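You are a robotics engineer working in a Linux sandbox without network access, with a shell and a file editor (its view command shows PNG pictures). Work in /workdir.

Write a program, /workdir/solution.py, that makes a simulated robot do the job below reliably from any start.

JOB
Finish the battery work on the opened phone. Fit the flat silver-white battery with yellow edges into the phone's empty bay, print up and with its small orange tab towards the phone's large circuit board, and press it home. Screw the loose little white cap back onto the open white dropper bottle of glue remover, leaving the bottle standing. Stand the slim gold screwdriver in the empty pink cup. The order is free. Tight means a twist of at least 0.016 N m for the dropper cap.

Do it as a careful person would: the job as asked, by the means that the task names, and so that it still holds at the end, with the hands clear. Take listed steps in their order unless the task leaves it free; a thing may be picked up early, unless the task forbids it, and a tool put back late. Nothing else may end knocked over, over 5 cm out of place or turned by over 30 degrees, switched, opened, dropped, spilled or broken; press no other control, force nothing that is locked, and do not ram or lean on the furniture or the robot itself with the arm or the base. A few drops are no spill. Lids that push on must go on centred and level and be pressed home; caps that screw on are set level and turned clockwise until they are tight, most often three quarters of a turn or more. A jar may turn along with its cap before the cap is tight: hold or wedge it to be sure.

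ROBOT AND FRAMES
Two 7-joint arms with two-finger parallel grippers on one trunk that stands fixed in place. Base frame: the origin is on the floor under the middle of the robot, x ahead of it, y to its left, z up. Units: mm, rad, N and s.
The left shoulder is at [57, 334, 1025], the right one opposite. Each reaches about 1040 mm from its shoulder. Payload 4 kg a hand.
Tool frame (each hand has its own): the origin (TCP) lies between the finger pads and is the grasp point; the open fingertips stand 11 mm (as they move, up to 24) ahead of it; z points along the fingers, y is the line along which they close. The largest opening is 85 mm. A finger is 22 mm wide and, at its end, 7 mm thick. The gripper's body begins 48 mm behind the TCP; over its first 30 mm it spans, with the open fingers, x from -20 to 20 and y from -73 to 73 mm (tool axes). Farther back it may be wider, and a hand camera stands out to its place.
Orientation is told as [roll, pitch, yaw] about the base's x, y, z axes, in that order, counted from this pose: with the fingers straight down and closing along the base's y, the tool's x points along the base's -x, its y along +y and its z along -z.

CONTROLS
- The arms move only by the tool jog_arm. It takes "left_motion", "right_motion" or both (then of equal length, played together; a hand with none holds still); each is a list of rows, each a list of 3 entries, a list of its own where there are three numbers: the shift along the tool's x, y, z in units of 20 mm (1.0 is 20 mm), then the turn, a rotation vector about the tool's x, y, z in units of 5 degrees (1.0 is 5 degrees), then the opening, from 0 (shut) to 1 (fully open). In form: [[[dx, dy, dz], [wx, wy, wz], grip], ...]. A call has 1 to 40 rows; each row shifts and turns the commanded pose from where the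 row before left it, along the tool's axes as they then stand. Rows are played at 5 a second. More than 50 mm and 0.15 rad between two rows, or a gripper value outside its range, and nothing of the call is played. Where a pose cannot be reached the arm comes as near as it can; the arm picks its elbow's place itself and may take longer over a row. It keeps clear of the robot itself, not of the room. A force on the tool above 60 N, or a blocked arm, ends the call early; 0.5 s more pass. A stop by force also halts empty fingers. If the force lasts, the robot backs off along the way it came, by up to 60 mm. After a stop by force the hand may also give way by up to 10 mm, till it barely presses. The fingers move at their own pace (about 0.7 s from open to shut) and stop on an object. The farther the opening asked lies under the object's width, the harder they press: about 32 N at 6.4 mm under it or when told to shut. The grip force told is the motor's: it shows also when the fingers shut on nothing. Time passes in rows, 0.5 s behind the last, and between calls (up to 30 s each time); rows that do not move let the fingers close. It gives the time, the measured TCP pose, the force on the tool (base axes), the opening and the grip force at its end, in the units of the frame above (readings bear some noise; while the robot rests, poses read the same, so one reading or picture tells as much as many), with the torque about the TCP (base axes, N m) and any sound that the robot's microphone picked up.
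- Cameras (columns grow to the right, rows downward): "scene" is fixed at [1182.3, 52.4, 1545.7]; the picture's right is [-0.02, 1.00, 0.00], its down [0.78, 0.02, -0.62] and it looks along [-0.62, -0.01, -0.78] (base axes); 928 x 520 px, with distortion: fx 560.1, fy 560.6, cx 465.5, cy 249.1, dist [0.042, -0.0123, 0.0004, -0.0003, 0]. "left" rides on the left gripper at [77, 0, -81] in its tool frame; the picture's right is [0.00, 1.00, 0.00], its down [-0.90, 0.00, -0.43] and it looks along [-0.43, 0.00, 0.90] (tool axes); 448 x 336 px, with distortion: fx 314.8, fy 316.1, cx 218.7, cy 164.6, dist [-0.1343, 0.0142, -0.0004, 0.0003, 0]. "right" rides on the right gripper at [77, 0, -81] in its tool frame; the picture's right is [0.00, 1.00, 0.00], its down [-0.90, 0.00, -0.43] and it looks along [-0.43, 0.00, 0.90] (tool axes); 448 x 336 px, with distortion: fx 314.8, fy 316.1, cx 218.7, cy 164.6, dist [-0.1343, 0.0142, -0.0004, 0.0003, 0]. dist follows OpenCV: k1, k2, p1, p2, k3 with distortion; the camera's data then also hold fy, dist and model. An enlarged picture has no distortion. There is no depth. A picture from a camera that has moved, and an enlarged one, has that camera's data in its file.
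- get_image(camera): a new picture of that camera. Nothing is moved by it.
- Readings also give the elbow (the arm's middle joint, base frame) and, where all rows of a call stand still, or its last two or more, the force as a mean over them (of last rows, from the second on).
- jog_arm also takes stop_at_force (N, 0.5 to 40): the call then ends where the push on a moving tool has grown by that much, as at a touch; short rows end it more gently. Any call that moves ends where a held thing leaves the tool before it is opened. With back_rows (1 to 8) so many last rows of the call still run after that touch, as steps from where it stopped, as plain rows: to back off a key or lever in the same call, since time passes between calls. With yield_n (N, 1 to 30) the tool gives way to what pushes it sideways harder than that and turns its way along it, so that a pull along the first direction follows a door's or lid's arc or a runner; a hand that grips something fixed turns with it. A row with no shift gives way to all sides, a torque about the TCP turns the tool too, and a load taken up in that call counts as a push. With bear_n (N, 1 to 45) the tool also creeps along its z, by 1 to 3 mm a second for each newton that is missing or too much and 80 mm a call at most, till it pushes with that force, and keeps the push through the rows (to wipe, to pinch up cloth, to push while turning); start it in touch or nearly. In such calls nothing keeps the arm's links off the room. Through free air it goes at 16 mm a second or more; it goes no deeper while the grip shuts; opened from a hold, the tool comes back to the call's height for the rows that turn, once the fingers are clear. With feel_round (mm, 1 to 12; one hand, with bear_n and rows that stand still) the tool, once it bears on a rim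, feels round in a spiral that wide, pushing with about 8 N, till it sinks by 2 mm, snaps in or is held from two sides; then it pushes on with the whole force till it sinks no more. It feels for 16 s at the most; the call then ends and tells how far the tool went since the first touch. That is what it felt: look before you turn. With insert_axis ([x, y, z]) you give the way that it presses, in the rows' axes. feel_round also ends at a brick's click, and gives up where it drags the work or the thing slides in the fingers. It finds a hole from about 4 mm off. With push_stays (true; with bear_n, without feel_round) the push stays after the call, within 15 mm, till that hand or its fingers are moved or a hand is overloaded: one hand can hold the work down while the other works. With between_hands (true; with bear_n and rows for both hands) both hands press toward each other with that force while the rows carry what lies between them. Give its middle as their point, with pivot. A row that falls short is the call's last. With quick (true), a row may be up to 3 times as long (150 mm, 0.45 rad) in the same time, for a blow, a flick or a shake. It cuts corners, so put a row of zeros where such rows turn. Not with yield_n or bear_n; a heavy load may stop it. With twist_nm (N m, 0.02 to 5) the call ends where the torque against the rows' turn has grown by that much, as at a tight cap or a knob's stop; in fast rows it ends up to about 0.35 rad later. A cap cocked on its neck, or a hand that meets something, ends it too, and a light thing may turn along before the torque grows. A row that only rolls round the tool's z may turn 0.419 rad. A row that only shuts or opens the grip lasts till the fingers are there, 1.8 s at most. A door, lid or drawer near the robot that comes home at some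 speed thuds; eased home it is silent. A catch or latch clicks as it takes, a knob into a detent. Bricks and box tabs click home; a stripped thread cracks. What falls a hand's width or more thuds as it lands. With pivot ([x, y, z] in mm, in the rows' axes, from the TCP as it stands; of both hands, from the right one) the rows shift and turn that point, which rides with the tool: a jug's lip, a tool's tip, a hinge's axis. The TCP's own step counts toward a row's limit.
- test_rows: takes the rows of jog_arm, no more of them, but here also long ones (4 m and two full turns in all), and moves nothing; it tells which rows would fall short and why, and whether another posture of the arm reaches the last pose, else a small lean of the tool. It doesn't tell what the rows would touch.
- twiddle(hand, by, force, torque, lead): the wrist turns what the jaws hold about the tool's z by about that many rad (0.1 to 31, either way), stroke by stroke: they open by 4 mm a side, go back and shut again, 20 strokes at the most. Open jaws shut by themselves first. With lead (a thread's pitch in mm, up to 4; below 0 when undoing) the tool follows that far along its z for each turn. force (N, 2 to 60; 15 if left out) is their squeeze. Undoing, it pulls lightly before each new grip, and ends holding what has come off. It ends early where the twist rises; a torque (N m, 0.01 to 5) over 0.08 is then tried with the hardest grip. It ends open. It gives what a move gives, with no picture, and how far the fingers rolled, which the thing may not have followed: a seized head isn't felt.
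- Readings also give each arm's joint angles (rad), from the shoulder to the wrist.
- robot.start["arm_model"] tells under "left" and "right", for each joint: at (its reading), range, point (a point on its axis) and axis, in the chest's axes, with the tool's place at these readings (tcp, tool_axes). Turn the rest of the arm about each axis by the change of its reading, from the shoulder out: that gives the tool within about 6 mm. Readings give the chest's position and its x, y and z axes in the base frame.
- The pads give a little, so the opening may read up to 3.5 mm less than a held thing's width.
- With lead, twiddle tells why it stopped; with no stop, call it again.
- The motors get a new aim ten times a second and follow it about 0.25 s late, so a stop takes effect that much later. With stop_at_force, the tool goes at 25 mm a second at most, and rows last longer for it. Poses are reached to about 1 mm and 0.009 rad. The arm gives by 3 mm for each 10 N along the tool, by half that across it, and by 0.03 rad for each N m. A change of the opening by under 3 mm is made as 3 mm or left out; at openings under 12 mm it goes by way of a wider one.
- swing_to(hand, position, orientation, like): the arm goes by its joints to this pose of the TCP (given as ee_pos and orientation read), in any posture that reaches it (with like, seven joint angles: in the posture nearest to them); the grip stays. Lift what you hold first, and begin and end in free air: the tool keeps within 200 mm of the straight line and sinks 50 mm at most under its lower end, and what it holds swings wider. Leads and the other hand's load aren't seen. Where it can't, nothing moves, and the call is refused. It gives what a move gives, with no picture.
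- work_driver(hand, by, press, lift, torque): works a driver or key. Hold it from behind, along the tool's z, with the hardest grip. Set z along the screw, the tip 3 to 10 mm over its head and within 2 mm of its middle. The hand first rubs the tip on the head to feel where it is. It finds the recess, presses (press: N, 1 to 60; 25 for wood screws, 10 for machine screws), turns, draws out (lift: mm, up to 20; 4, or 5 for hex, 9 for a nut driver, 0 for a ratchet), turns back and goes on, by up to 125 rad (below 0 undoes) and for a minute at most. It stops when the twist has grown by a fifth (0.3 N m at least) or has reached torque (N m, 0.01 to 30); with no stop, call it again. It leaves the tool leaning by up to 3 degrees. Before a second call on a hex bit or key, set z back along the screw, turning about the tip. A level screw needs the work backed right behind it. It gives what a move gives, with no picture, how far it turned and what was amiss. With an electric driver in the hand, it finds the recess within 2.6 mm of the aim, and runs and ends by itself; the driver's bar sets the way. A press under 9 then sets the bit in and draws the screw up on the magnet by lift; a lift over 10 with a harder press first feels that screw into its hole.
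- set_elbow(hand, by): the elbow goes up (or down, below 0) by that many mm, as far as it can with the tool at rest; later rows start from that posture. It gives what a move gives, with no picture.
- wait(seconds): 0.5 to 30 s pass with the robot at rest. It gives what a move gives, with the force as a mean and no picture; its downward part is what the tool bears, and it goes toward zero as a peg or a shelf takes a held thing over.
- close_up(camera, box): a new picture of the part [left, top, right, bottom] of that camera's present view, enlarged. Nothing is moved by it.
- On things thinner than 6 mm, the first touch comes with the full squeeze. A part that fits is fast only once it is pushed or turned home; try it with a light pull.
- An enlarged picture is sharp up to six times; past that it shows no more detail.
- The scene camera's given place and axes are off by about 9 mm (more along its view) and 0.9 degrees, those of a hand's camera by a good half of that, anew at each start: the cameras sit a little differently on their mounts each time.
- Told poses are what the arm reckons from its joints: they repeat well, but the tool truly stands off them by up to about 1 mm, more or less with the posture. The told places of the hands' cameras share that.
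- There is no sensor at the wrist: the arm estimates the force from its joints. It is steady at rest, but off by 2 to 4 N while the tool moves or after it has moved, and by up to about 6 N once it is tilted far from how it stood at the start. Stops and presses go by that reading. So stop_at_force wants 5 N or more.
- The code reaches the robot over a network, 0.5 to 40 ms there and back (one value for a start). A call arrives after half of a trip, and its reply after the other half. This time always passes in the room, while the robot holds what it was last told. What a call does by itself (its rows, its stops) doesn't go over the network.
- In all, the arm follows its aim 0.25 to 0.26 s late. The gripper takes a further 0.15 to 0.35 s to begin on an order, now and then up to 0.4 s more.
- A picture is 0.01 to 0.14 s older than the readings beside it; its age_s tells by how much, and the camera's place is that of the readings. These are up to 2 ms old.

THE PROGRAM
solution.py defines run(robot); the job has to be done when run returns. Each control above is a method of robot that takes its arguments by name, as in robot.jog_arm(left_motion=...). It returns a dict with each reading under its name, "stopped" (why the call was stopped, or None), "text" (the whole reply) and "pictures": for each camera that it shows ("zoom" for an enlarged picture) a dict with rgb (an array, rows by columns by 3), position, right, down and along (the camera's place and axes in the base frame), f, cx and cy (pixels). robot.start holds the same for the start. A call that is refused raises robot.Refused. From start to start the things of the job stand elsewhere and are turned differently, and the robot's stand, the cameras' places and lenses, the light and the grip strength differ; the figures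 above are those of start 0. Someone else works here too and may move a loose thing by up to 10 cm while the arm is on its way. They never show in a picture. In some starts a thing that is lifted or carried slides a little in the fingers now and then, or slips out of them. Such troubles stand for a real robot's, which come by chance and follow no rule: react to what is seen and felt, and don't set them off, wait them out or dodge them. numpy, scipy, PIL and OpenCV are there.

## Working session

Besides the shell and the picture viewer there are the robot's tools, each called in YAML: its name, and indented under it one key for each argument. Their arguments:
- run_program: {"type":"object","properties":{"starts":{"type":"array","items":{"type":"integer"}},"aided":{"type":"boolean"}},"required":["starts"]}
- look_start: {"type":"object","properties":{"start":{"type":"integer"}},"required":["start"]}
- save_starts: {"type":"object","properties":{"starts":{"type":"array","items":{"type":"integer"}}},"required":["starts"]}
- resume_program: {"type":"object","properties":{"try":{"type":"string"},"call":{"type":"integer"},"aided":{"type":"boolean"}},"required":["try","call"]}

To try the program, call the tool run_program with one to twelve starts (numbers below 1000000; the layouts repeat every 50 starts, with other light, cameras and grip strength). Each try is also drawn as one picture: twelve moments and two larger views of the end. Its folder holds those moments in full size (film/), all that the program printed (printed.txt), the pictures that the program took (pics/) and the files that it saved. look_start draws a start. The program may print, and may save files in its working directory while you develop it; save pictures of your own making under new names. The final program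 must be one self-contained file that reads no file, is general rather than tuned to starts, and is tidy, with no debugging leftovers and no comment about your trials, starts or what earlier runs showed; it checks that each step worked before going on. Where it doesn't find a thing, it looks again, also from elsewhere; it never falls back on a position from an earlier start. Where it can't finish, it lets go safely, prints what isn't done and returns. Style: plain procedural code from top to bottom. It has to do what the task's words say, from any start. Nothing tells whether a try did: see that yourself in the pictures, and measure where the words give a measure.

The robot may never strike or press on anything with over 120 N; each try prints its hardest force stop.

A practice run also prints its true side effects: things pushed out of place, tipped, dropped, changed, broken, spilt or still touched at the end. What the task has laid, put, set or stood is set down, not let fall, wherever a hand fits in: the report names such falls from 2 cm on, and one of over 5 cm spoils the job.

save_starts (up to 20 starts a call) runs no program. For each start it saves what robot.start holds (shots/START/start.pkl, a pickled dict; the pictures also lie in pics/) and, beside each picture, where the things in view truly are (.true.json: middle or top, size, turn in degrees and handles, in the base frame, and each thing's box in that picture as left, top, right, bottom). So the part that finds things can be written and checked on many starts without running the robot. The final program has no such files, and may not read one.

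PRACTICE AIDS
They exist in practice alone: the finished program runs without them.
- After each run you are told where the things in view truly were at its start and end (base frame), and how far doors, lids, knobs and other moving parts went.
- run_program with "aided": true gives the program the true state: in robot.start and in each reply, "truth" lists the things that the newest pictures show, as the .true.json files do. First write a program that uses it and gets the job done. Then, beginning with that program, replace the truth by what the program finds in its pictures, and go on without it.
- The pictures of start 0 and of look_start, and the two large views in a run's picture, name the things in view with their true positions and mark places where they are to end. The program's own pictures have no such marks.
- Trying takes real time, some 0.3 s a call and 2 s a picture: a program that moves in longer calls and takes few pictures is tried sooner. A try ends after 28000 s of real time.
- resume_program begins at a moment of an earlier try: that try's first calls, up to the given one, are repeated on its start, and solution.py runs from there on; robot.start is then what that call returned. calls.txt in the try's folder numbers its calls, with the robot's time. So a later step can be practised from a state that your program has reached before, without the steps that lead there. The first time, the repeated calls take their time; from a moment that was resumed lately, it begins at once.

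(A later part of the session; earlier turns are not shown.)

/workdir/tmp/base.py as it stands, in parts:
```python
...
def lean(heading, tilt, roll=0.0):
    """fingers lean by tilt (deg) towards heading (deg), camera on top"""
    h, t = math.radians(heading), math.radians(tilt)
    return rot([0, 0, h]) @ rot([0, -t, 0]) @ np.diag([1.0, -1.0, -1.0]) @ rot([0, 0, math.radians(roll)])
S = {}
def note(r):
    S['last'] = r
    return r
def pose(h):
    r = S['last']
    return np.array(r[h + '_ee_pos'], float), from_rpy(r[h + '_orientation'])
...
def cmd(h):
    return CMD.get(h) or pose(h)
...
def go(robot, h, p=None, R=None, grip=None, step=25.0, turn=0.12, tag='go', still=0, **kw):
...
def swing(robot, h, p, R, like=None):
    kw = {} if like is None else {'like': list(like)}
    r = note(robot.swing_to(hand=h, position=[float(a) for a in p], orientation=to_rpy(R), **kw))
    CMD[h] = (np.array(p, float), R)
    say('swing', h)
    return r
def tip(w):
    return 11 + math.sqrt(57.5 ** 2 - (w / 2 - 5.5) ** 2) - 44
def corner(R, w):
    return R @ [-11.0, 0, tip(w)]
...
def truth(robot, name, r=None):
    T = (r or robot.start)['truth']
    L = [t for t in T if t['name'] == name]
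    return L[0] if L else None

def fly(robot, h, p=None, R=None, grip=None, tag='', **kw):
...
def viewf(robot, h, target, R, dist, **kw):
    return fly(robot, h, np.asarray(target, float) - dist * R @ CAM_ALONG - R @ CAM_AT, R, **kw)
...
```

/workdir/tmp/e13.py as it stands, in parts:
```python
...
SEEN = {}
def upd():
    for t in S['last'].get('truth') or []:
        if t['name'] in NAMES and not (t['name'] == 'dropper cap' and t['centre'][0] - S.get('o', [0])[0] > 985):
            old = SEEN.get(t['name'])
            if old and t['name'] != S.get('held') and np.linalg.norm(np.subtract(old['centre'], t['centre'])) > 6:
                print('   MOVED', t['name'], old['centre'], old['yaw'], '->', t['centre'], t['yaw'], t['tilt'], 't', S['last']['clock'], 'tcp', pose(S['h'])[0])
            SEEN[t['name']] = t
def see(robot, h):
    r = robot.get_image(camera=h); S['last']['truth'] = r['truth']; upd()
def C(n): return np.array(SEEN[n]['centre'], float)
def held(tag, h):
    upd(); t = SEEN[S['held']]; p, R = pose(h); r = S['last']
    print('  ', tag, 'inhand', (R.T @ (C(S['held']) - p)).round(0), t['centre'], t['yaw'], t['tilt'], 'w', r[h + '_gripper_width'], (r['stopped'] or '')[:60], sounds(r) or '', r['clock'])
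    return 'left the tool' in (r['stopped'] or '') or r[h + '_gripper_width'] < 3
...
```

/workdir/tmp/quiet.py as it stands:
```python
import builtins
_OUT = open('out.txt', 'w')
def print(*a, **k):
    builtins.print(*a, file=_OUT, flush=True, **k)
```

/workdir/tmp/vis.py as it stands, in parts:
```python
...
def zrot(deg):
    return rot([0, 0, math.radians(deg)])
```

run_program:
  starts: [1,4,5,6,7,8]
  aided: true

```text
start 1: the program ran to its end; ended at 53 s after 29 calls; force stops 0; side effects: none; picture: runs/015_start1/film.png
truly, at the start (base frame, mm): opened phone middle [851.0, -37.0, 772.0], turned -99.0 degrees; glue remover bottle middle [864.0, 225.0, 779.0], turned 62.0 degrees; precision screwdriver middle [775.0, -153.0, 767.0], turned 0.0 degrees; cup top [825.0, -160.0, 767.0], turned -90.0 degrees; temperature down key middle [793.0, -273.0, 868.0], slid to -0.0 (shut 0.0, open 2.0); temperature up key middle [783.0, -295.0, 868.0], slid to -0.0 (shut 0.0, open 2.0); air flow dial middle [783.0, -282.0, 834.0], turned to 120.0 degrees (shut 0.0, open 240.0); hot air handpiece middle [780.0, -389.0, 854.0], turned -108.0 degrees; pen cup middle [825.0, -160.0, 793.0], turned -90.0 degrees; charging port board middle [782.0, -26.0, 768.0], turned -99.0 degrees; glue wad middle [831.0, -194.0, 763.0], turned -91.0 degrees; near clamp screw middle [786.0, 293.0, 772.0], turned to -0.0 degrees (shut -3240.0, open 3240.0); hot air station middle [838.0, -351.0, 843.0], turned -114.0 degrees; volume key middle [858.0, -100.0, 764.0], turned -90.0 degrees; dropper cap middle [790.0, 200.0, 770.0], turned -90.0 degrees; earthing lead middle [744.0, -350.0, 701.0]
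truly, at the end (base frame, mm): opened phone middle [850.0, -37.0, 772.0], turned -99.0 degrees; glue remover bottle middle [864.0, 225.0, 779.0], turned 62.0 degrees; precision screwdriver middle [775.0, -153.0, 767.0], turned 0.0 degrees; cup top [825.0, -160.0, 767.0], turned -90.0 degrees; phone battery middle [844.0, -38.0, 776.0], turned -99.0 degrees; repair mat middle [851.0, -24.0, 761.0], turned -88.0 degrees; charging port board middle [782.0, -26.0, 768.0], turned -99.0 degrees; main board middle [906.0, -46.0, 776.0], turned -99.0 degrees; volume key middle [858.0, -100.0, 764.0], turned -90.0 degrees; phone back cover middle [912.0, 6.0, 767.0], turned -87.0 degrees; sim tray middle [915.0, 29.0, 765.0], turned -104.0 degrees; pen cup middle [825.0, -160.0, 793.0], turned -90.0 degrees; cross screwdriver middle [1003.0, -68.0, 849.0], turned -90.0 degrees; seal scrap middle [966.0, -42.0, 761.0], turned -90.0 degrees; glue tube middle [1003.0, -5.0, 867.0], turned -90.0 degrees; stubby screwdriver middle [1005.0, -24.0, 820.0], turned -90.0 degrees
truly, parts that move: temperature down key slides from 0 (shut) to 2 (open) mm: -0 at the start, -0 to -0 on the way, -0 at the end; temperature up key slides from 0 (shut) to 2 (open) mm: -0 at the start, -0 to -0 on the way, -0 at the end; air flow dial turns from 0 (shut) to 240 (open) degrees: 120 at the start, 120 to 120 on the way, 120 at the end; near clamp screw turns from -3240 (shut) to 3240 (open) degrees: -0 at the start, -0 to -0 on the way, -0 at the end; near holder jaw slides from -18 (shut) to 18 (open) mm: 0 at the start, 0 to 0 on the way, 0 at the end; far holder jaw slides from -18 (shut) to 18 (open) mm: 0 at the start, 0 to 0 on the way, 0 at the end; far clamp screw turns from -3240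 (shut) to 3240 (open) degrees: 0 at the start, 0 to 0 on the way, 0 at the end

start 4: the program ran to its end; ended at 49 s after 31 calls; force stops 0; side effects: none; picture: runs/015_start4/film.png
truly, at the start (base frame, mm): opened phone middle [851.0, -37.0, 772.0], turned -99.0 degrees; glue remover bottle middle [848.0, 195.0, 779.0], turned 31.0 degrees; precision screwdriver middle [775.0, -153.0, 767.0], turned 0.0 degrees; cup top [825.0, -160.0, 767.0], turned -90.0 degrees; warm preset key middle [770.0, -324.0, 868.0], slid to -0.0 (shut 0.0, open 2.0); temperature up key middle [783.0, -294.0, 868.0], slid to -0.0 (shut 0.0, open 2.0); air flow dial middle [784.0, -282.0, 834.0], turned to 120.0 degrees (shut 0.0, open 240.0); station power switch middle [768.0, -323.0, 829.0], turned to 12.0 degrees (shut -12.0, open 12.0); hot air handpiece middle [780.0, -388.0, 854.0], turned -108.0 degrees; pen cup middle [825.0, -160.0, 793.0], turned -90.0 degrees; charging port board middle [782.0, -26.0, 768.0], turned -99.0 degrees; glue wad middle [831.0, -193.0, 763.0], turned -91.0 degrees; hot air station middle [838.0, -351.0, 843.0], turned -114.0 degrees; earthing lead middle [744.0, -350.0, 701.0]; rubber scrap middle [856.0, -196.0, 761.0], turned -90.0 degrees; volume key middle [858.0, -100.0, 764.0], turned -90.0 degrees
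truly, at the end (base frame, mm): opened phone middle [851.0, -37.0, 772.0], turned -99.0 degrees; glue remover bottle middle [913.0, 174.0, 779.0], turned 28.0 degrees; precision screwdriver middle [775.0, -153.0, 767.0], turned 0.0 degrees; cup top [825.0, -160.0, 767.0], turned -90.0 degrees; phone battery middle [818.0, 86.0, 765.0], turned -90.0 degrees; wire scrap middle [844.0, 146.0, 760.0], turned -90.0 degrees; dropper cap middle [913.0, 174.0, 811.0], turned -89.0 degrees; tape scrap middle [819.0, 177.0, 760.0], turned -90.0 degrees; charging port board middle [782.0, -26.0, 768.0], turned -99.0 degrees; foam scrap middle [897.0, 148.0, 761.0], turned -90.0 degrees; sim tray middle [915.0, 29.0, 765.0], turned -104.0 degrees; repair mat middle [851.0, -24.0, 761.0], turned -88.0 degrees; phone back cover middle [912.0, 7.0, 767.0], turned -87.0 degrees; pry tool middle [998.0, 97.0, 820.0], turned -84.0 degrees; main board middle [906.0, -46.0, 776.0], turned -99.0 degrees; double-sided tape roll middle [989.0, 106.0, 803.0], turned -114.0 degrees
truly, parts that move: warm preset key slides from 0 (shut) to 2 (open) mm: -0 at the start, -0 to -0 on the way, -0 at the end; temperature up key slides from 0 (shut) to 2 (open) mm: -0 at the start, -0 to -0 on the way, -0 at the end; air flow dial turns from 0 (shut) to 240 (open) degrees: 120 at the start, 120 to 120 on the way, 120 at the end; station power switch turns from -12 (shut) to 12 (open) degrees: 12 at the start, 12 to 12 on the way, 12 at the end; near clamp screw turns from -3240 (shut) to 3240 (open) degrees: -0 at the start, -0 to -0 on the way, -0 at the end; near holder jaw slides from -18 (shut) to 18 (open) mm: 0 at the start, 0 to 0 on the way, 0 at the end; far holder jaw slides from -18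 (shut) to 18 (open) mm: 0 at the start, 0 to 0 on the way, 0 at the end; far clamp screw turns from -3240 (shut) to 3240 (open) degrees: 0 at the start, 0 to 0 on the way, 0 at the end

start 5: the program ran to its end; ended at 45 s after 25 calls; force stops 0; side effects: none; picture: runs/015_start5/film.png
truly, at the start (base frame, mm): opened phone middle [851.0, 13.0, 772.0], turned -99.0 degrees; glue remover bottle middle [894.0, 240.0, 779.0], turned -173.0 degrees; precision screwdriver middle [775.0, -103.0, 767.0], turned 0.0 degrees; cup top [825.0, -110.0, 767.0], turned -90.0 degrees; dropper cap middle [790.0, 250.0, 770.0], turned -90.0 degrees; near clamp screw middle [786.0, 343.0, 772.0], turned to -0.0 degrees (shut -3240.0, open 3240.0); phone battery middle [817.0, 135.0, 765.0], turned -90.0 degrees; tape scrap middle [819.0, 227.0, 760.0], turned -90.0 degrees; warm preset key middle [770.0, -274.0, 868.0], slid to -0.0 (shut 0.0, open 2.0); temperature up key middle [783.0, -245.0, 868.0], slid to -0.0 (shut 0.0, open 2.0); temperature down key middle [793.0, -223.0, 868.0], slid to -0.0 (shut 0.0, open 2.0); charging port board middle [782.0, 24.0, 768.0], turned -99.0 degrees; air flow dial middle [783.0, -232.0, 834.0], turned to 120.0 degrees (shut 0.0, open 240.0); near holder jaw middle [834.0, 349.0, 776.0], slid to 0.0 (shut -18.0, open 18.0); station power switch middle [768.0, -273.0, 829.0], turned to 12.0 degrees (shut -12.0, open 12.0); hot air handpiece middle [780.0, -339.0, 854.0], turned -108.0 degrees
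truly, at the end (base frame, mm): opened phone middle [851.0, 13.0, 772.0], turned -99.0 degrees; glue remover bottle middle [895.0, 240.0, 779.0], turned -173.0 degrees; precision screwdriver middle [775.0, -103.0, 767.0], turned 0.0 degrees; cup top [825.0, -110.0, 767.0], turned -90.0 degrees; phone battery middle [830.0, 59.0, 775.0], turned -104.0 degrees; charging port board middle [782.0, 24.0, 768.0], turned -99.0 degrees; repair mat middle [851.0, 26.0, 761.0], turned -88.0 degrees; phone back cover middle [912.0, 56.0, 767.0], turned -87.0 degrees; sim tray middle [915.0, 79.0, 765.0], turned -104.0 degrees; main board middle [906.0, 4.0, 777.0], turned -99.0 degrees; wire scrap middle [844.0, 195.0, 760.0], turned -90.0 degrees; glue tube middle [1003.0, 45.0, 867.0], turned -90.0 degrees; flat screwdriver middle [1009.0, 93.0, 845.0], turned -90.0 degrees; pry tool middle [998.0, 146.0, 820.0], turned -84.0 degrees; foam scrap middle [897.0, 198.0, 761.0], turned -90.0 degrees; dropper cap middle [895.0, 240.0, 811.0], turned -90.0 degrees
truly, parts that move: near clamp screw turns from -3240 (shut) to 3240 (open) degrees: -0 at the start, -0 to -0 on the way, -0 at the end; warm preset key slides from 0 (shut) to 2 (open) mm: -0 at the start, -0 to -0 on the way, -0 at the end; temperature up key slides from 0 (shut) to 2 (open) mm: -0 at the start, -0 to -0 on the way, -0 at the end; temperature down key slides from 0 (shut) to 2 (open) mm: -0 at the start, -0 to -0 on the way, -0 at the end; air flow dial turns from 0 (shut) to 240 (open) degrees: 120 at the start, 120 to 120 on the way, 120 at the end; near holder jaw slides from -18 (shut) to 18 (open) mm: 0 at the start, 0 to 0 on the way, 0 at the end; station power switch turns from -12 (shut) to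 12 (open) degrees: 12 at the start, 12 to 12 on the way, 12 at the end; far holder jaw slides from -18 (shut) to 18 (open) mm: 0 at the start, 0 to 0 on the way, 0 at the end

start 6: the program ran to its end; ended at 48 s after 31 calls; force stops 0; side effects: none; picture: runs/015_start6/film.png
truly, at the start (base frame, mm): opened phone middle [801.0, -37.0, 772.0], turned -99.0 degrees; glue remover bottle middle [791.0, 182.0, 779.0], turned 77.0 degrees; precision screwdriver middle [725.0, -153.0, 767.0], turned 0.0 degrees; cup top [775.0, -160.0, 767.0], turned -90.0 degrees; warm preset key middle [720.0, -324.0, 868.0], slid to -0.0 (shut 0.0, open 2.0); temperature up key middle [733.0, -295.0, 868.0], slid to -0.0 (shut 0.0, open 2.0); temperature down key middle [743.0, -273.0, 868.0], slid to -0.0 (shut 0.0, open 2.0); hot air handpiece middle [730.0, -389.0, 854.0], turned -108.0 degrees; station power switch middle [718.0, -323.0, 829.0], turned to 12.0 degrees (shut -12.0, open 12.0); air flow dial middle [733.0, -282.0, 834.0], turned to 120.0 degrees (shut 0.0, open 240.0); hot air station middle [788.0, -351.0, 843.0], turned -114.0 degrees; pen cup middle [775.0, -160.0, 793.0], turned -90.0 degrees; earthing lead middle [694.0, -350.0, 701.0]; glue wad middle [781.0, -194.0, 763.0], turned -91.0 degrees; charging port board middle [732.0, -26.0, 768.0], turned -99.0 degrees; steel bracket middle [828.0, -258.0, 760.0], turned -90.0 degrees
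truly, at the end (base frame, mm): opened phone middle [801.0, -37.0, 772.0], turned -99.0 degrees; glue remover bottle middle [791.0, 182.0, 779.0], turned 77.0 degrees; precision screwdriver middle [725.0, -153.0, 767.0], turned 0.0 degrees; cup top [775.0, -160.0, 767.0], turned -90.0 degrees; phone battery middle [767.0, 85.0, 765.0], turned -90.0 degrees; dropper cap middle [791.0, 182.0, 811.0], turned -90.0 degrees; wire scrap middle [794.0, 145.0, 760.0], turned -90.0 degrees; tape scrap middle [769.0, 177.0, 760.0], turned -90.0 degrees; charging port board middle [732.0, -26.0, 768.0], turned -99.0 degrees; foam scrap middle [847.0, 148.0, 761.0], turned -90.0 degrees; repair mat middle [801.0, -24.0, 761.0], turned -88.0 degrees; sim tray middle [865.0, 29.0, 765.0], turned -104.0 degrees; phone back cover middle [862.0, 6.0, 767.0], turned -87.0 degrees; pry tool middle [948.0, 96.0, 820.0], turned -84.0 degrees; main board middle [856.0, -46.0, 776.0], turned -99.0 degrees; double-sided tape roll middle [939.0, 106.0, 803.0], turned -114.0 degrees
truly, parts that move: warm preset key slides from 0 (shut) to 2 (open) mm: -0 at the start, -0 to -0 on the way, -0 at the end; temperature up key slides from 0 (shut) to 2 (open) mm: -0 at the start, -0 to -0 on the way, -0 at the end; temperature down key slides from 0 (shut) to 2 (open) mm: -0 at the start, -0 to -0 on the way, -0 at the end; station power switch turns from -12 (shut) to 12 (open) degrees: 12 at the start, 12 to 12 on the way, 12 at the end; air flow dial turns from 0 (shut) to 240 (open) degrees: 120 at the start, 120 to 120 on the way, 120 at the end; near clamp screw turns from -3240 (shut) to 3240 (open) degrees: -0 at the start, -0 to -0 on the way, -0 at the end; near holder jaw slides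 from -18 (shut) to 18 (open) mm: 0 at the start, 0 to 0 on the way, 0 at the end; far holder jaw slides from -18 (shut) to 18 (open) mm: 0 at the start, 0 to 0 on the way, 0 at the end

start 7: the program ran to its end; ended at 49 s after 27 calls; force stops 0; side effects: none; picture: runs/015_start7/film.png
truly, at the start (base frame, mm): opened phone middle [901.0, -37.0, 772.0], turned -99.0 degrees; glue remover bottle middle [912.0, 230.0, 779.0], turned 74.0 degrees; precision screwdriver middle [825.0, -153.0, 767.0], turned 0.0 degrees; cup top [875.0, -160.0, 767.0], turned -90.0 degrees; near clamp screw middle [836.0, 293.0, 772.0], turned to -0.0 degrees (shut -3240.0, open 3240.0); dropper cap middle [840.0, 200.0, 770.0], turned -90.0 degrees; near holder jaw middle [884.0, 299.0, 776.0], slid to 0.0 (shut -18.0, open 18.0); phone battery middle [867.0, 85.0, 765.0], turned -90.0 degrees
truly, at the end (base frame, mm): opened phone middle [901.0, -36.0, 772.0], turned -99.0 degrees; glue remover bottle middle [912.0, 230.0, 779.0], turned 74.0 degrees; precision screwdriver middle [825.0, -153.0, 767.0], turned 0.0 degrees; cup top [875.0, -160.0, 767.0], turned -90.0 degrees; phone battery middle [893.0, -38.0, 775.0], turned -99.0 degrees; repair mat middle [901.0, -24.0, 761.0], turned -88.0 degrees; charging port board middle [832.0, -26.0, 768.0], turned -99.0 degrees; main board middle [956.0, -45.0, 776.0], turned -99.0 degrees; volume key middle [908.0, -100.0, 764.0], turned -90.0 degrees; phone back cover middle [962.0, 6.0, 767.0], turned -87.0 degrees; sim tray middle [965.0, 29.0, 765.0], turned -104.0 degrees; pen cup middle [875.0, -160.0, 793.0], turned -90.0 degrees; cross screwdriver middle [1053.0, -68.0, 849.0], turned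 -90.0 degrees; seal scrap middle [1016.0, -42.0, 761.0], turned -90.0 degrees; glue tube middle [1053.0, -5.0, 867.0], turned -90.0 degrees; phone screw middle [960.0, -150.0, 765.0], turned -90.0 degrees
truly, parts that move: near clamp screw turns from -3240 (shut) to 3240 (open) degrees: -0 at the start, -0 to -0 on the way, -0 at the end; near holder jaw slides from -18 (shut) to 18 (open) mm: 0 at the start, 0 to 0 on the way, 0 at the end; far holder jaw slides from -18 (shut) to 18 (open) mm: 0 at the start, 0 to 0 on the way, 0 at the end; far clamp screw turns from -3240 (shut) to 3240 (open) degrees: 0 at the start, 0 to 0 on the way, 0 at the end

start 8: the program ran to its end; ended at 58 s after 35 calls; force stops 0; side effects: none; picture: runs/015_start8/film.png
truly, at the start (base frame, mm): opened phone middle [851.0, 13.0, 772.0], turned -99.0 degrees; glue remover bottle middle [852.0, 223.0, 779.0], turned -36.0 degrees; precision screwdriver middle [775.0, -103.0, 767.0], turned 0.0 degrees; cup top [858.0, -104.0, 767.0], turned 32.0 degrees; near clamp screw middle [786.0, 343.0, 772.0], turned to -0.0 degrees (shut -3240.0, open 3240.0); dropper cap middle [790.0, 250.0, 770.0], turned -90.0 degrees; tape scrap middle [819.0, 227.0, 760.0], turned -90.0 degrees; near holder jaw middle [834.0, 349.0, 776.0], slid to 0.0 (shut -18.0, open 18.0); ribbon cable middle [775.0, 490.0, 761.0], turned 0.0 degrees; phone battery middle [817.0, 135.0, 765.0], turned -90.0 degrees; board holder middle [868.0, 365.0, 770.0], turned -83.0 degrees; board cover middle [820.0, 490.0, 761.0], turned -90.0 degrees; warm preset key middle [770.0, -274.0, 868.0], slid to -0.0 (shut 0.0, open 2.0); temperature up key middle [783.0, -245.0, 868.0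], slid to -0.0 (shut 0.0, open 2.0); charging port board middle [782.0, 24.0, 768.0], turned -99.0 degrees; far holder jaw middle [903.0, 358.0, 776.0], slid to 0.0 (shut -18.0, open 18.0)
truly, at the end (base frame, mm): opened phone middle [850.0, 13.0, 772.0], turned -99.0 degrees; glue remover bottle middle [852.0, 222.0, 779.0], turned -36.0 degrees; precision screwdriver middle [775.0, -103.0, 767.0], turned 0.0 degrees; cup top [858.0, -104.0, 767.0], turned 32.0 degrees; phone battery middle [844.0, 12.0, 776.0], turned -99.0 degrees; repair mat middle [851.0, 26.0, 761.0], turned -88.0 degrees; charging port board middle [782.0, 24.0, 768.0], turned -99.0 degrees; main board middle [906.0, 4.0, 776.0], turned -99.0 degrees; volume key middle [858.0, -50.0, 764.0], turned -90.0 degrees; phone back cover middle [912.0, 56.0, 767.0], turned -87.0 degrees; pen cup middle [858.0, -104.0, 793.0], turned 32.0 degrees; sim tray middle [915.0, 79.0, 765.0], turned -104.0 degrees; cross screwdriver middle [1003.0, -18.0, 849.0], turned -90.0 degrees; seal scrap middle [966.0, 8.0, 761.0], turned -90.0 degrees; glue tube middle [1003.0, 45.0, 867.0], turned -90.0 degrees; pentalobe screwdriver middle [1002.0, -41.0, 842.0], turned -90.0 degrees
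truly, parts that move: near clamp screw turns from -3240 (shut) to 3240 (open) degrees: -0 at the start, -0 to -0 on the way, -0 at the end; near holder jaw slides from -18 (shut) to 18 (open) mm: 0 at the start, 0 to 0 on the way, 0 at the end; warm preset key slides from 0 (shut) to 2 (open) mm: -0 at the start, -0 to -0 on the way, -0 at the end; temperature up key slides from 0 (shut) to 2 (open) mm: -0 at the start, -0 to -0 on the way, -0 at the end; far holder jaw slides from -18 (shut) to 18 (open) mm: 0 at the start, 0 to 0 on the way, 0 at the end; far clamp screw turns from -3240 (shut) to 3240 (open) degrees: 0 at the start, 0 to 0 on the way, 0 at the end
```

```bash
cd /workdir; for k in 1 4 5 6 7 8; do echo == $k; grep -E "inhand|MOVED" runs/015_start$k/out.txt | cut -c1-150; done
```

```text
== 1
   grip inhand [-6. -1. 17.] [790.0, 201.0, 771.0] -89.0 0 w 13.2   16.3
   lift inhand [-6.  0. 18.] [790.0, 200.0, 823.0] -89.0 0 w 13.2   18.7
   carry inhand [-6.  0. 17.] [864.0, 226.0, 821.0] -89.0 0 w 13.2   21.0
   settled inhand [-6.  0. 18.] [864.0, 225.0, 817.0] -89.0 0 w 13.2   23.9
   down inhand [-6.  1. 18.] [864.0, 225.0, 811.0] -89.0 0 w 13.2 stopped in row 13 (left hand): the force on the tool changed  27.1
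   open inhand [-6.  1. 18.] [864.0, 225.0, 811.0] -89.0 0 w 27.6   28.8
   grip inhand [-4.  0. 21.] [818.0, 84.0, 765.0] -90.0 0 w 62.8   39.5
   lift inhand [-5.  1. 21.] [817.0, 84.0, 795.0] -90.0 0 w 62.8   41.3
   carry inhand [-5. -0. 21.] [831.0, 23.0, 797.0] -99.0 3 w 62.8   43.4
   carry inhand [-5. -0. 21.] [844.0, -38.0, 799.0] -99.0 3 w 62.8   45.6
   down inhand [-5.  0. 21.] [844.0, -38.0, 777.0] -99.0 3 w 62.8 stopped in row 14 (left hand): the force on the tool changed  49.1
   open inhand [-5.  0. 21.] [844.0, -38.0, 776.0] -99.0 4 w 72.0   50.9
== 4
   MOVED glue remover bottle [848.0, 195.0, 779.0] 31.0 -> [913.0, 174.0, 779.0] 27.0 0 t 15.3 tcp [784.7 201.2 788.5]
   grip inhand [-6. -1. 17.] [790.0, 201.0, 771.0] -89.0 0 w 13.2   15.3
   lift inhand [-6. -1. 18.] [790.0, 201.0, 822.0] -89.0 0 w 13.2   17.6
   carry inhand [-6. -1. 17.] [913.0, 176.0, 822.0] -89.0 0 w 13.2   20.7
   settled inhand [-6. -1. 18.] [913.0, 175.0, 817.0] -89.0 0 w 13.2   29.1
   down inhand [-6. -1. 18.] [913.0, 175.0, 811.0] -89.0 1 w 13.2 stopped in row 12 (left hand): the force on the tool changed  32.0
   open inhand [-6.  0. 18.] [913.0, 174.0, 811.0] -89.0 0 w 28.0   33.8
   grip inhand [-4. -1. 21.] [818.0, 86.0, 765.0] -90.0 0 w 62.8   44.5
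   lift inhand [-23.  -1.  44.] [818.0, 86.0, 765.0] -90.0 0 w 52.0 stopped in row 5 (left hand): the held thing left the tool;   45.8
   open inhand [-23.  -1.  44.] [818.0, 86.0, 765.0] -90.0 0 w 72.0   47.7
== 5
   grip inhand [-5. -0. 18.] [790.0, 250.0, 771.0] -90.0 0 w 13.1   16.2
   lift inhand [-5. -0. 18.] [791.0, 250.0, 823.0] -90.0 0 w 13.1   18.5
   carry inhand [-5. -0. 18.] [894.0, 240.0, 821.0] -90.0 0 w 13.1   21.2
   settled inhand [-5. -0. 18.] [894.0, 240.0, 818.0] -90.0 0 w 13.1   23.1
   down inhand [-5. -0. 18.] [894.0, 240.0, 811.0] -89.0 0 w 13.1 stopped in row 13 (left hand): the force on the tool changed  26.3
   open inhand [-5. -1. 19.] [895.0, 240.0, 811.0] -90.0 0 w 27.5   28.0
   grip inhand [-5. -1. 21.] [818.0, 136.0, 765.0] -90.0 0 w 62.7   38.5
   lift inhand [-5. -0. 21.] [818.0, 135.0, 794.0] -90.0 0 w 62.7   40.2
   carry inhand [-19.  15.  38.] [830.0, 59.0, 775.0] -104.0 12 w 52.5 stopped in row 8 (left hand): the held thing left the tool;   42.0
   open inhand [-19.  15.  38.] [830.0, 59.0, 775.0] -104.0 12 w 72.3   43.7
== 6
   grip inhand [-5.  1. 18.] [740.0, 200.0, 771.0] -90.0 0 w 13.3   15.2
   lift inhand [-5.  0. 19.] [741.0, 200.0, 822.0] -90.0 0 w 13.3   17.5
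   carry inhand [-5.  1. 19.] [791.0, 182.0, 821.0] -90.0 0 w 13.3   19.4
   settled inhand [-5.  1. 19.] [791.0, 182.0, 817.0] -90.0 0 w 13.3   27.8
   down inhand [-5.  1. 18.] [791.0, 182.0, 811.0] -90.0 0 w 13.3 stopped in row 10 (left hand): the force on the tool changed  30.3
   open inhand [-5.  1. 18.] [791.0, 182.0, 811.0] -90.0 0 w 28.1   32.2
   grip inhand [-6.  1. 21.] [767.0, 85.0, 765.0] -90.0 0 w 62.9   42.5
   lift inhand [-24.  -0.  44.] [767.0, 85.0, 765.0] -90.0 0 w 52.2 stopped in row 6 (left hand): the held thing left the tool;   44.1
   open inhand [-24.  -0.  44.] [767.0, 85.0, 765.0] -90.0 0 w 72.2   46.0
== 7
   grip inhand [-5.  0. 17.] [840.0, 200.0, 771.0] -90.0 0 w 13.5   16.1
   lift inhand [-5.  1. 17.] [840.0, 200.0, 823.0] -90.0 0 w 13.5   18.4
   carry inhand [-5.  0. 17.] [912.0, 230.0, 821.0] -90.0 0 w 13.5   20.7
   settled inhand [-5.  0. 17.] [912.0, 230.0, 818.0] -90.0 0 w 13.5   21.6
   down inhand [-5.  0. 18.] [912.0, 230.0, 811.0] -90.0 0 w 13.5 stopped in row 12 (left hand): the force on the tool changed  24.5
   open inhand [-5.  0. 18.] [912.0, 230.0, 811.0] -90.0 0 w 28.1   26.2
   grip inhand [-5.  0. 21.] [867.0, 85.0, 765.0] -90.0 0 w 62.7   36.6
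   lift inhand [-5.  0. 21.] [867.0, 85.0, 794.0] -90.0 0 w 62.7   38.3
   carry inhand [-5.  1. 21.] [881.0, 23.0, 796.0] -99.0 3 w 62.7   40.4
   carry inhand [-5. -0. 21.] [894.0, -37.0, 797.0] -99.0 3 w 62.7   42.5
   down inhand [-5.  0. 21.] [894.0, -38.0, 777.0] -99.0 3 w 62.7 stopped in row 14 (left hand): the force on the tool changed  45.8
   open inhand [-7.  1. 22.] [893.0, -38.0, 775.0] -99.0 4 w 71.9   47.7
== 8
   grip inhand [-5.  1. 18.] [790.0, 249.0, 771.0] -90.0 0 w 13.6   17.6
   lift inhand [-5.  1. 18.] [790.0, 249.0, 823.0] -90.0 0 w 13.6   19.9
   carry inhand [-5.  1. 18.] [852.0, 222.0, 821.0] -90.0 0 w 13.6   22.0
   settled inhand [-5.  0. 17.] [852.0, 223.0, 818.0] -90.0 0 w 13.2   30.2
   down inhand [-5.  1. 17.] [852.0, 222.0, 811.0] -90.0 0 w 13.2 stopped in row 11 (left hand): the force on the tool changed  33.0
   open inhand [-5.  1. 17.] [852.0, 222.0, 811.0] -90.0 0 w 28.0   34.7
   grip inhand [-6.  0. 20.] [817.0, 135.0, 765.0] -90.0 0 w 62.8   44.9
   lift inhand [-5.  0. 21.] [817.0, 135.0, 795.0] -90.0 0 w 62.8   46.6
   carry inhand [-5.  0. 21.] [831.0, 73.0, 796.0] -99.0 3 w 62.8   48.7
   carry inhand [-6.  0. 20.] [843.0, 13.0, 798.0] -99.0 3 w 62.8   50.8
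   down inhand [-5.  1. 20.] [844.0, 12.0, 777.0] -99.0 3 w 62.8 stopped in row 14 (left hand): the force on the tool changed  54.4
   open inhand [-5.  1. 21.] [844.0, 12.0, 776.0] -99.0 4 w 72.0   56.1
```

```bash
cd /workdir; python3 - <<'E'
s=open('/workdir/tmp/e13.py').read().split('def run(robot)')[0]
s+='''
def run(robot):
    note(robot.start); S['h'] = h = 'left'
    S['o'] = o = np.array(truth(robot, 'opened phone')['centre']) - [851, -37, 772]; upd()
    swing(robot, 'left', [600, 200, 1000], lean(-10, 25))
    viewf(robot, h, np.array([830, 60, 765]) + o, lean(0, 38), 330); see(robot, h)
    S['held'] = 'phone battery'
    for k in range(12):
        tilt, ask = [(38, 60.5), (25, 52), (38, 52), (25, 60.5)][k % 4]
        yaw = SEEN['phone battery']['yaw'] + 90
        ba = C('phone battery') - zrot(yaw) @ [5.5, 0, 0]; ba[2] = 763.4
        R = lean(yaw, tilt); g = ba - corner(R, 62.5)
        fly(robot, h, g + [0, 0, 20], R, 76)
        fly(robot, h, g, step=8)
        go(robot, h, grip=ask, still=4, tag='')
        p, Q = pose(h); t0 = S['last']['clock']
        info = 'tilt %d ask %.1f corner %.1f w %.1f F %.0f' % (tilt, ask, (p + corner(Q, 62.5))[2], S['last']['left_gripper_width'], S['last']['left_finger_force'])
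        for d in ([0, 0, 28], [0, 15, 28], [0, 0, 28], [0, 0, 0.5]):
            r = go(robot, h, g + d, still=3, step=8, tag=''); upd()
            p, Q = pose(h)
            info += ' | %s %s' % ((C('phone battery') - p - corner(Q, 62.5))[2].round(0), SEEN['phone battery']['tilt'])
            if r['stopped']:
                info += ' LOST %.1f %s' % (r['clock'] - t0, r['stopped'][:20]); break
        print(info)
        go(robot, h, grip=76, still=3, tag=''); upd()
'''
open('/workdir/tmp/e14.py','w').write(s)
E
cat tmp/quiet.py tmp/base.py tmp/vis.py tmp/e14.py > solution.py
```

```text
(no output)
```

run_program:
  starts: [4,6,8]
  aided: true

```text
start 4: the program ran to its end; ended at 170 s after 96 calls; force stops 0; side effects: none; picture: runs/016_start4/film.png
truly, at the start (base frame, mm): opened phone middle [851.0, -37.0, 772.0], turned -99.0 degrees; glue remover bottle middle [848.0, 195.0, 779.0], turned 31.0 degrees; precision screwdriver middle [775.0, -153.0, 767.0], turned 0.0 degrees; cup top [825.0, -160.0, 767.0], turned -90.0 degrees; warm preset key middle [770.0, -324.0, 868.0], slid to -0.0 (shut 0.0, open 2.0); temperature up key middle [783.0, -294.0, 868.0], slid to -0.0 (shut 0.0, open 2.0); air flow dial middle [784.0, -282.0, 834.0], turned to 120.0 degrees (shut 0.0, open 240.0); station power switch middle [768.0, -323.0, 829.0], turned to 12.0 degrees (shut -12.0, open 12.0); hot air handpiece middle [780.0, -388.0, 854.0], turned -108.0 degrees; pen cup middle [825.0, -160.0, 793.0], turned -90.0 degrees; charging port board middle [782.0, -26.0, 768.0], turned -99.0 degrees; glue wad middle [831.0, -193.0, 763.0], turned -91.0 degrees; hot air station middle [838.0, -351.0, 843.0], turned -114.0 degrees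; earthing lead middle [744.0, -350.0, 701.0]; rubber scrap middle [856.0, -196.0, 761.0], turned -90.0 degrees; volume key middle [858.0, -100.0, 764.0], turned -90.0 degrees
truly, at the end (base frame, mm): opened phone middle [851.0, -37.0, 772.0], turned -99.0 degrees; glue remover bottle middle [848.0, 195.0, 779.0], turned 31.0 degrees; precision screwdriver middle [775.0, -153.0, 767.0], turned 0.0 degrees; cup top [825.0, -160.0, 767.0], turned -90.0 degrees; phone battery middle [821.0, 91.0, 765.0], turned -92.0 degrees; tape scrap middle [819.0, 177.0, 760.0], turned -90.0 degrees; foam scrap middle [897.0, 148.0, 761.0], turned -90.0 degrees; dropper cap middle [790.0, 200.0, 770.0], turned -90.0 degrees; sim tray middle [915.0, 29.0, 765.0], turned -104.0 degrees; repair mat middle [852.0, -24.0, 761.0], turned -88.0 degrees; charging port board middle [782.0, -26.0, 768.0], turned -99.0 degrees; phone back cover middle [912.0, 7.0, 767.0], turned -87.0 degrees; main board middle [906.0, -46.0, 776.0], turned -99.0 degrees; wire offcut middle [931.0, 208.0, 761.0], turned -90.0 degrees; double-sided tape roll middle [989.0, 106.0, 803.0], turned -114.0 degrees; amber tape roll middle [997.0, 107.0, 801.0], turned -124.0 degrees
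truly, parts that move: warm preset key slides from 0 (shut) to 2 (open) mm: -0 at the start, -0 to -0 on the way, -0 at the end; temperature up key slides from 0 (shut) to 2 (open) mm: -0 at the start, -0 to -0 on the way, -0 at the end; air flow dial turns from 0 (shut) to 240 (open) degrees: 120 at the start, 120 to 120 on the way, 120 at the end; station power switch turns from -12 (shut) to 12 (open) degrees: 12 at the start, 12 to 12 on the way, 12 at the end; near clamp screw turns from -3240 (shut) to 3240 (open) degrees: -0 at the start, -0 to -0 on the way, -0 at the end; near holder jaw slides from -18 (shut) to 18 (open) mm: 0 at the start, 0 to 0 on the way, 0 at the end

start 6: the program ran to its end; ended at 169 s after 96 calls; force stops 0; side effects: none; picture: runs/016_start6/film.png
truly, at the start (base frame, mm): opened phone middle [801.0, -37.0, 772.0], turned -99.0 degrees; glue remover bottle middle [791.0, 182.0, 779.0], turned 77.0 degrees; precision screwdriver middle [725.0, -153.0, 767.0], turned 0.0 degrees; cup top [775.0, -160.0, 767.0], turned -90.0 degrees; warm preset key middle [720.0, -324.0, 868.0], slid to -0.0 (shut 0.0, open 2.0); temperature up key middle [733.0, -295.0, 868.0], slid to -0.0 (shut 0.0, open 2.0); temperature down key middle [743.0, -273.0, 868.0], slid to -0.0 (shut 0.0, open 2.0); hot air handpiece middle [730.0, -389.0, 854.0], turned -108.0 degrees; station power switch middle [718.0, -323.0, 829.0], turned to 12.0 degrees (shut -12.0, open 12.0); air flow dial middle [733.0, -282.0, 834.0], turned to 120.0 degrees (shut 0.0, open 240.0); hot air station middle [788.0, -351.0, 843.0], turned -114.0 degrees; pen cup middle [775.0, -160.0, 793.0], turned -90.0 degrees; earthing lead middle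 [694.0, -350.0, 701.0]; glue wad middle [781.0, -194.0, 763.0], turned -91.0 degrees; charging port board middle [732.0, -26.0, 768.0], turned -99.0 degrees; steel bracket middle [828.0, -258.0, 760.0], turned -90.0 degrees
truly, at the end (base frame, mm): opened phone middle [801.0, -37.0, 772.0], turned -99.0 degrees; glue remover bottle middle [791.0, 182.0, 779.0], turned 77.0 degrees; precision screwdriver middle [725.0, -153.0, 767.0], turned 0.0 degrees; cup top [775.0, -160.0, 767.0], turned -90.0 degrees; phone battery middle [771.0, 73.0, 765.0], turned -91.0 degrees; repair mat middle [802.0, -24.0, 761.0], turned -88.0 degrees; tape scrap middle [769.0, 177.0, 760.0], turned -90.0 degrees; charging port board middle [732.0, -26.0, 768.0], turned -99.0 degrees; sim tray middle [865.0, 29.0, 765.0], turned -104.0 degrees; foam scrap middle [847.0, 148.0, 761.0], turned -90.0 degrees; phone back cover middle [862.0, 6.0, 767.0], turned -87.0 degrees; dropper cap middle [740.0, 200.0, 770.0], turned -90.0 degrees; main board middle [856.0, -46.0, 776.0], turned -99.0 degrees; double-sided tape roll middle [939.0, 106.0, 803.0], turned -114.0 degrees; volume key middle [808.0, -100.0, 764.0], turned -90.0 degrees; wire offcut middle [881.0, 208.0, 761.0], turned -90.0 degrees
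truly, parts that move: warm preset key slides from 0 (shut) to 2 (open) mm: -0 at the start, -0 to -0 on the way, -0 at the end; temperature up key slides from 0 (shut) to 2 (open) mm: -0 at the start, -0 to -0 on the way, -0 at the end; temperature down key slides from 0 (shut) to 2 (open) mm: -0 at the start, -0 to -0 on the way, -0 at the end; station power switch turns from -12 (shut) to 12 (open) degrees: 12 at the start, 12 to 12 on the way, 12 at the end; air flow dial turns from 0 (shut) to 240 (open) degrees: 120 at the start, 120 to 120 on the way, 120 at the end; near clamp screw turns from -3240 (shut) to 3240 (open) degrees: -0 at the start, -0 to -0 on the way, -0 at the end; near holder jaw slides from -18 (shut) to 18 (open) mm: 0 at the start, 0 to 0 on the way, 0 at the end

start 8: the program ran to its end; ended at 169 s after 96 calls; force stops 0; side effects: none; picture: runs/016_start8/film.png
truly, at the start (base frame, mm): opened phone middle [851.0, 13.0, 772.0], turned -99.0 degrees; glue remover bottle middle [852.0, 223.0, 779.0], turned -36.0 degrees; precision screwdriver middle [775.0, -103.0, 767.0], turned 0.0 degrees; cup top [858.0, -104.0, 767.0], turned 32.0 degrees; near clamp screw middle [786.0, 343.0, 772.0], turned to -0.0 degrees (shut -3240.0, open 3240.0); dropper cap middle [790.0, 250.0, 770.0], turned -90.0 degrees; tape scrap middle [819.0, 227.0, 760.0], turned -90.0 degrees; near holder jaw middle [834.0, 349.0, 776.0], slid to 0.0 (shut -18.0, open 18.0); ribbon cable middle [775.0, 490.0, 761.0], turned 0.0 degrees; phone battery middle [817.0, 135.0, 765.0], turned -90.0 degrees; board holder middle [868.0, 365.0, 770.0], turned -83.0 degrees; board cover middle [820.0, 490.0, 761.0], turned -90.0 degrees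; warm preset key middle [770.0, -274.0, 868.0], slid to -0.0 (shut 0.0, open 2.0); temperature up key middle [783.0, -245.0, 868.0], slid to -0.0 (shut 0.0, open 2.0); charging port board middle [782.0, 24.0, 768.0], turned -99.0 degrees; far holder jaw middle [903.0, 358.0, 776.0], slid to 0.0 (shut -18.0, open 18.0)
truly, at the end (base frame, mm): opened phone middle [851.0, 13.0, 772.0], turned -99.0 degrees; glue remover bottle middle [852.0, 223.0, 779.0], turned -36.0 degrees; precision screwdriver middle [775.0, -103.0, 767.0], turned 0.0 degrees; cup top [858.0, -104.0, 767.0], turned 32.0 degrees; phone battery middle [819.0, 131.0, 765.0], turned -90.0 degrees; tape scrap middle [819.0, 227.0, 760.0], turned -90.0 degrees; foam scrap middle [897.0, 198.0, 761.0], turned -90.0 degrees; repair mat middle [852.0, 26.0, 761.0], turned -88.0 degrees; charging port board middle [782.0, 24.0, 768.0], turned -99.0 degrees; sim tray middle [915.0, 79.0, 765.0], turned -104.0 degrees; phone back cover middle [912.0, 56.0, 767.0], turned -87.0 degrees; dropper cap middle [790.0, 250.0, 770.0], turned -90.0 degrees; main board middle [906.0, 4.0, 776.0], turned -99.0 degrees; wire offcut middle [931.0, 258.0, 761.0], turned -90.0 degrees; double-sided tape roll middle [989.0, 156.0, 803.0], turned -114.0 degrees; amber tape roll middle [997.0, 157.0, 801.0], turned -124.0 degrees
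truly, parts that move: near clamp screw turns from -3240 (shut) to 3240 (open) degrees: -0 at the start, -0 to -0 on the way, -0 at the end; near holder jaw slides from -18 (shut) to 18 (open) mm: 0 at the start, 0 to 0 on the way, 0 at the end; warm preset key slides from 0 (shut) to 2 (open) mm: -0 at the start, -0 to -0 on the way, -0 at the end; temperature up key slides from 0 (shut) to 2 (open) mm: -0 at the start, -0 to -0 on the way, -0 at the end; far holder jaw slides from -18 (shut) to 18 (open) mm: 0 at the start, 0 to 0 on the way, 0 at the end
```

```bash
cd /workdir; for k in 4 6 8; do echo == $k; grep -E "tilt|MOVED" runs/016_start$k/out.txt | cut -c1-150; done
```

```text
== 4
tilt 38 ask 60.5 corner 762.9 w 62.8 F 19 | 2.0 0 | 3.0 0 | 2.0 0 | 2.0 0
tilt 25 ask 52.0 corner 763.3 w 62.8 F 28 | 2.0 0 | 2.0 0 | 2.0 0 | 1.0 0
tilt 38 ask 52.0 corner 763.2 w 62.8 F 29 | 1.0 0 | 2.0 0 | 2.0 0 | 2.0 0
tilt 25 ask 60.5 corner 763.6 w 62.8 F 20 | 2.0 0 | 2.0 0 | 2.0 0 | 2.0 0
tilt 38 ask 60.5 corner 763.2 w 62.8 F 19 | 2.0 0 | 2.0 0 | 2.0 0 | 2.0 0
tilt 25 ask 52.0 corner 763.6 w 62.8 F 28 | 1.0 0 | 2.0 0 | 2.0 0 | 1.0 0
tilt 38 ask 52.0 corner 763.3 w 62.8 F 29 | 1.0 0 | 1.0 0 | 2.0 0 | 1.0 0
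tilt 25 ask 60.5 corner 763.3 w 63.2 F 19 | 2.0 0 | 2.0 0 | 1.0 0 | 2.0 0
tilt 38 ask 60.5 corner 763.4 w 62.8 F 19 | 2.0 0 | 2.0 0 | 2.0 0 | 2.0 0
tilt 25 ask 52.0 corner 763.3 w 62.8 F 28 | -27.0 0 LOST 1.5 stopped in row 6 (le
tilt 38 ask 52.0 corner 763.4 w 62.8 F 28 | 1.0 0 | 2.0 0 | 2.0 0 | 1.0 0
tilt 25 ask 60.5 corner 763.7 w 62.8 F 19 | 1.0 0 | 2.0 0 | 1.0 0 | 2.0 0
== 6
tilt 38 ask 60.5 corner 763.3 w 62.9 F 19 | 2.0 0 | 2.0 0 | 2.0 0 | 2.0 0
tilt 25 ask 52.0 corner 762.8 w 62.9 F 33 | 3.0 0 | 2.0 0 | 2.0 0 | 2.0 0
tilt 38 ask 52.0 corner 763.3 w 62.9 F 34 | 2.0 0 | 2.0 0 | 2.0 0 | 2.0 0
tilt 25 ask 60.5 corner 763.6 w 62.9 F 19 | 2.0 0 | 2.0 0 | 2.0 0 | 2.0 0
tilt 38 ask 60.5 corner 763.7 w 62.9 F 19 | 2.0 0 | 2.0 0 | 1.0 0 | 2.0 0
tilt 25 ask 52.0 corner 763.1 w 62.9 F 33 | 3.0 0 | 3.0 0 | 3.0 0 | 3.0 0
tilt 38 ask 52.0 corner 763.5 w 62.9 F 34 | 2.0 0 | 1.0 0 | 1.0 0 | 1.0 0
tilt 25 ask 60.5 corner 763.8 w 62.9 F 20 | -27.0 0 LOST 1.3 stopped in row 5 (le
tilt 38 ask 60.5 corner 763.6 w 62.9 F 20 | 2.0 0 | 2.0 0 | 2.0 0 | 1.0 0
tilt 25 ask 52.0 corner 763.4 w 62.9 F 32 | 2.0 0 | 2.0 0 | 2.0 0 | 2.0 0
tilt 38 ask 52.0 corner 763.2 w 62.9 F 34 | 2.0 0 | 2.0 0 | 2.0 0 | 2.0 0
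tilt 25 ask 60.5 corner 763.8 w 62.9 F 19 | 2.0 0 | 2.0 0 | 2.0 0 | 1.0 0
== 8
tilt 38 ask 60.5 corner 763.6 w 62.8 F 18 | 2.0 0 | 2.0 0 | 1.0 0 | 2.0 0
tilt 25 ask 52.0 corner 763.3 w 62.8 F 25 | 2.0 0 | 1.0 0 | 2.0 0 | 2.0 0
tilt 38 ask 52.0 corner 763.3 w 62.8 F 26 | 2.0 0 | 1.0 0 | 1.0 0 | 2.0 0
tilt 25 ask 60.5 corner 763.3 w 62.8 F 17 | 2.0 0 | 2.0 0 | 2.0 0 | 2.0 0
tilt 38 ask 60.5 corner 763.4 w 62.8 F 17 | 1.0 0 | 2.0 0 | 2.0 0 | -3.0 0 LOST 6.2 stopped in row 4 (le
tilt 25 ask 52.0 corner 764.0 w 62.8 F 25 | -27.0 0 LOST 1.7 stopped in row 7 (le
tilt 38 ask 52.0 corner 763.7 w 62.8 F 25 | 1.0 0 | 2.0 0 | 1.0 0 | 1.0 0
tilt 25 ask 60.5 corner 763.3 w 62.8 F 18 | 2.0 0 | 2.0 0 | 2.0 0 | 1.0 0
tilt 38 ask 60.5 corner 763.8 w 62.8 F 17 | 1.0 0 | 1.0 0 | 1.0 0 | 1.0 0
tilt 25 ask 52.0 corner 763.7 w 62.8 F 25 | 2.0 0 | 1.0 0 | 2.0 0 | 1.0 0
tilt 38 ask 52.0 corner 763.6 w 62.8 F 26 | 2.0 0 | 1.0 0 | 2.0 0 | 1.0 0
tilt 25 ask 60.5 corner 764.1 w 62.8 F 18 | 1.0 0 | 1.0 0 | 1.0 0 | 1.0 0
```

```bash
cd /workdir; python3 - <<'E'
s=open('/workdir/tmp/e13.py').read().split('def run(robot)')[0]
s+='''
def run(robot):
    note(robot.start); S['h'] = h = 'right'
    S['o'] = o = np.array(truth(robot, 'opened phone')['centre']) - [851, -37, 772]; upd()
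    swing(robot, h, [600, -150, 1050], lean(10, 25, -70))
    viewf(robot, h, np.array([790, -140, 765]) + o, lean(0, 20, -90), 260); see(robot, h)
    S['held'] = 'precision screwdriver'
    for k in range(5):
        sd = C('precision screwdriver'); yaw = SEEN['precision screwdriver']['yaw']
        if np.linalg.norm(sd - o - [775, -153, 767]) > 6 or abs(yaw) > 5: break
        R = lean(yaw, 13 if o[0] > 0 else 7, -90); w = 15
        g = sd + zrot(yaw) @ [0, -47, 0]
        p = g - R[:, 2] * (tip(9) - 4)
        fly(robot, h, p - 70 * R[:, 2], R, w)
        fly(robot, h, p - 10 * R[:, 2], step=12)
        go(robot, h, cmd(h)[0] + 22 * R[:, 2], step=1, stop_at_force=5, tag='')
        p1, R1 = pose(h)
        print('low corner', (p1 + R1 @ [0, -w / 2 - 7, tip(w)]).round(1), 'q4', S['last']['right_joint angles'][3])
        go(robot, h, cmd(h)[0] - [0, 0, 0.5], still=1, tag='')
        go(robot, h, grip=0, still=4, tag=''); held('grip', h)
        p = cmd(h)[0]
        for d in ([-4, 0, 15], [-4, 25, 25], [-4, 25, 60], [-4, 0, 30], [-4, 25, 30], [-4, 25, 60], [-4, 0, 15], [0, 0, 1.5]):
            go(robot, h, p + d, step=8, still=2, tag='')
            if held(str(d), h): break
        go(robot, h, grip=w, still=3, tag=''); upd()
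'''
open('/workdir/tmp/e15.py','w').write(s)
E
cat tmp/quiet.py tmp/base.py tmp/vis.py tmp/e15.py > solution.py
```

```text
(no output)
```

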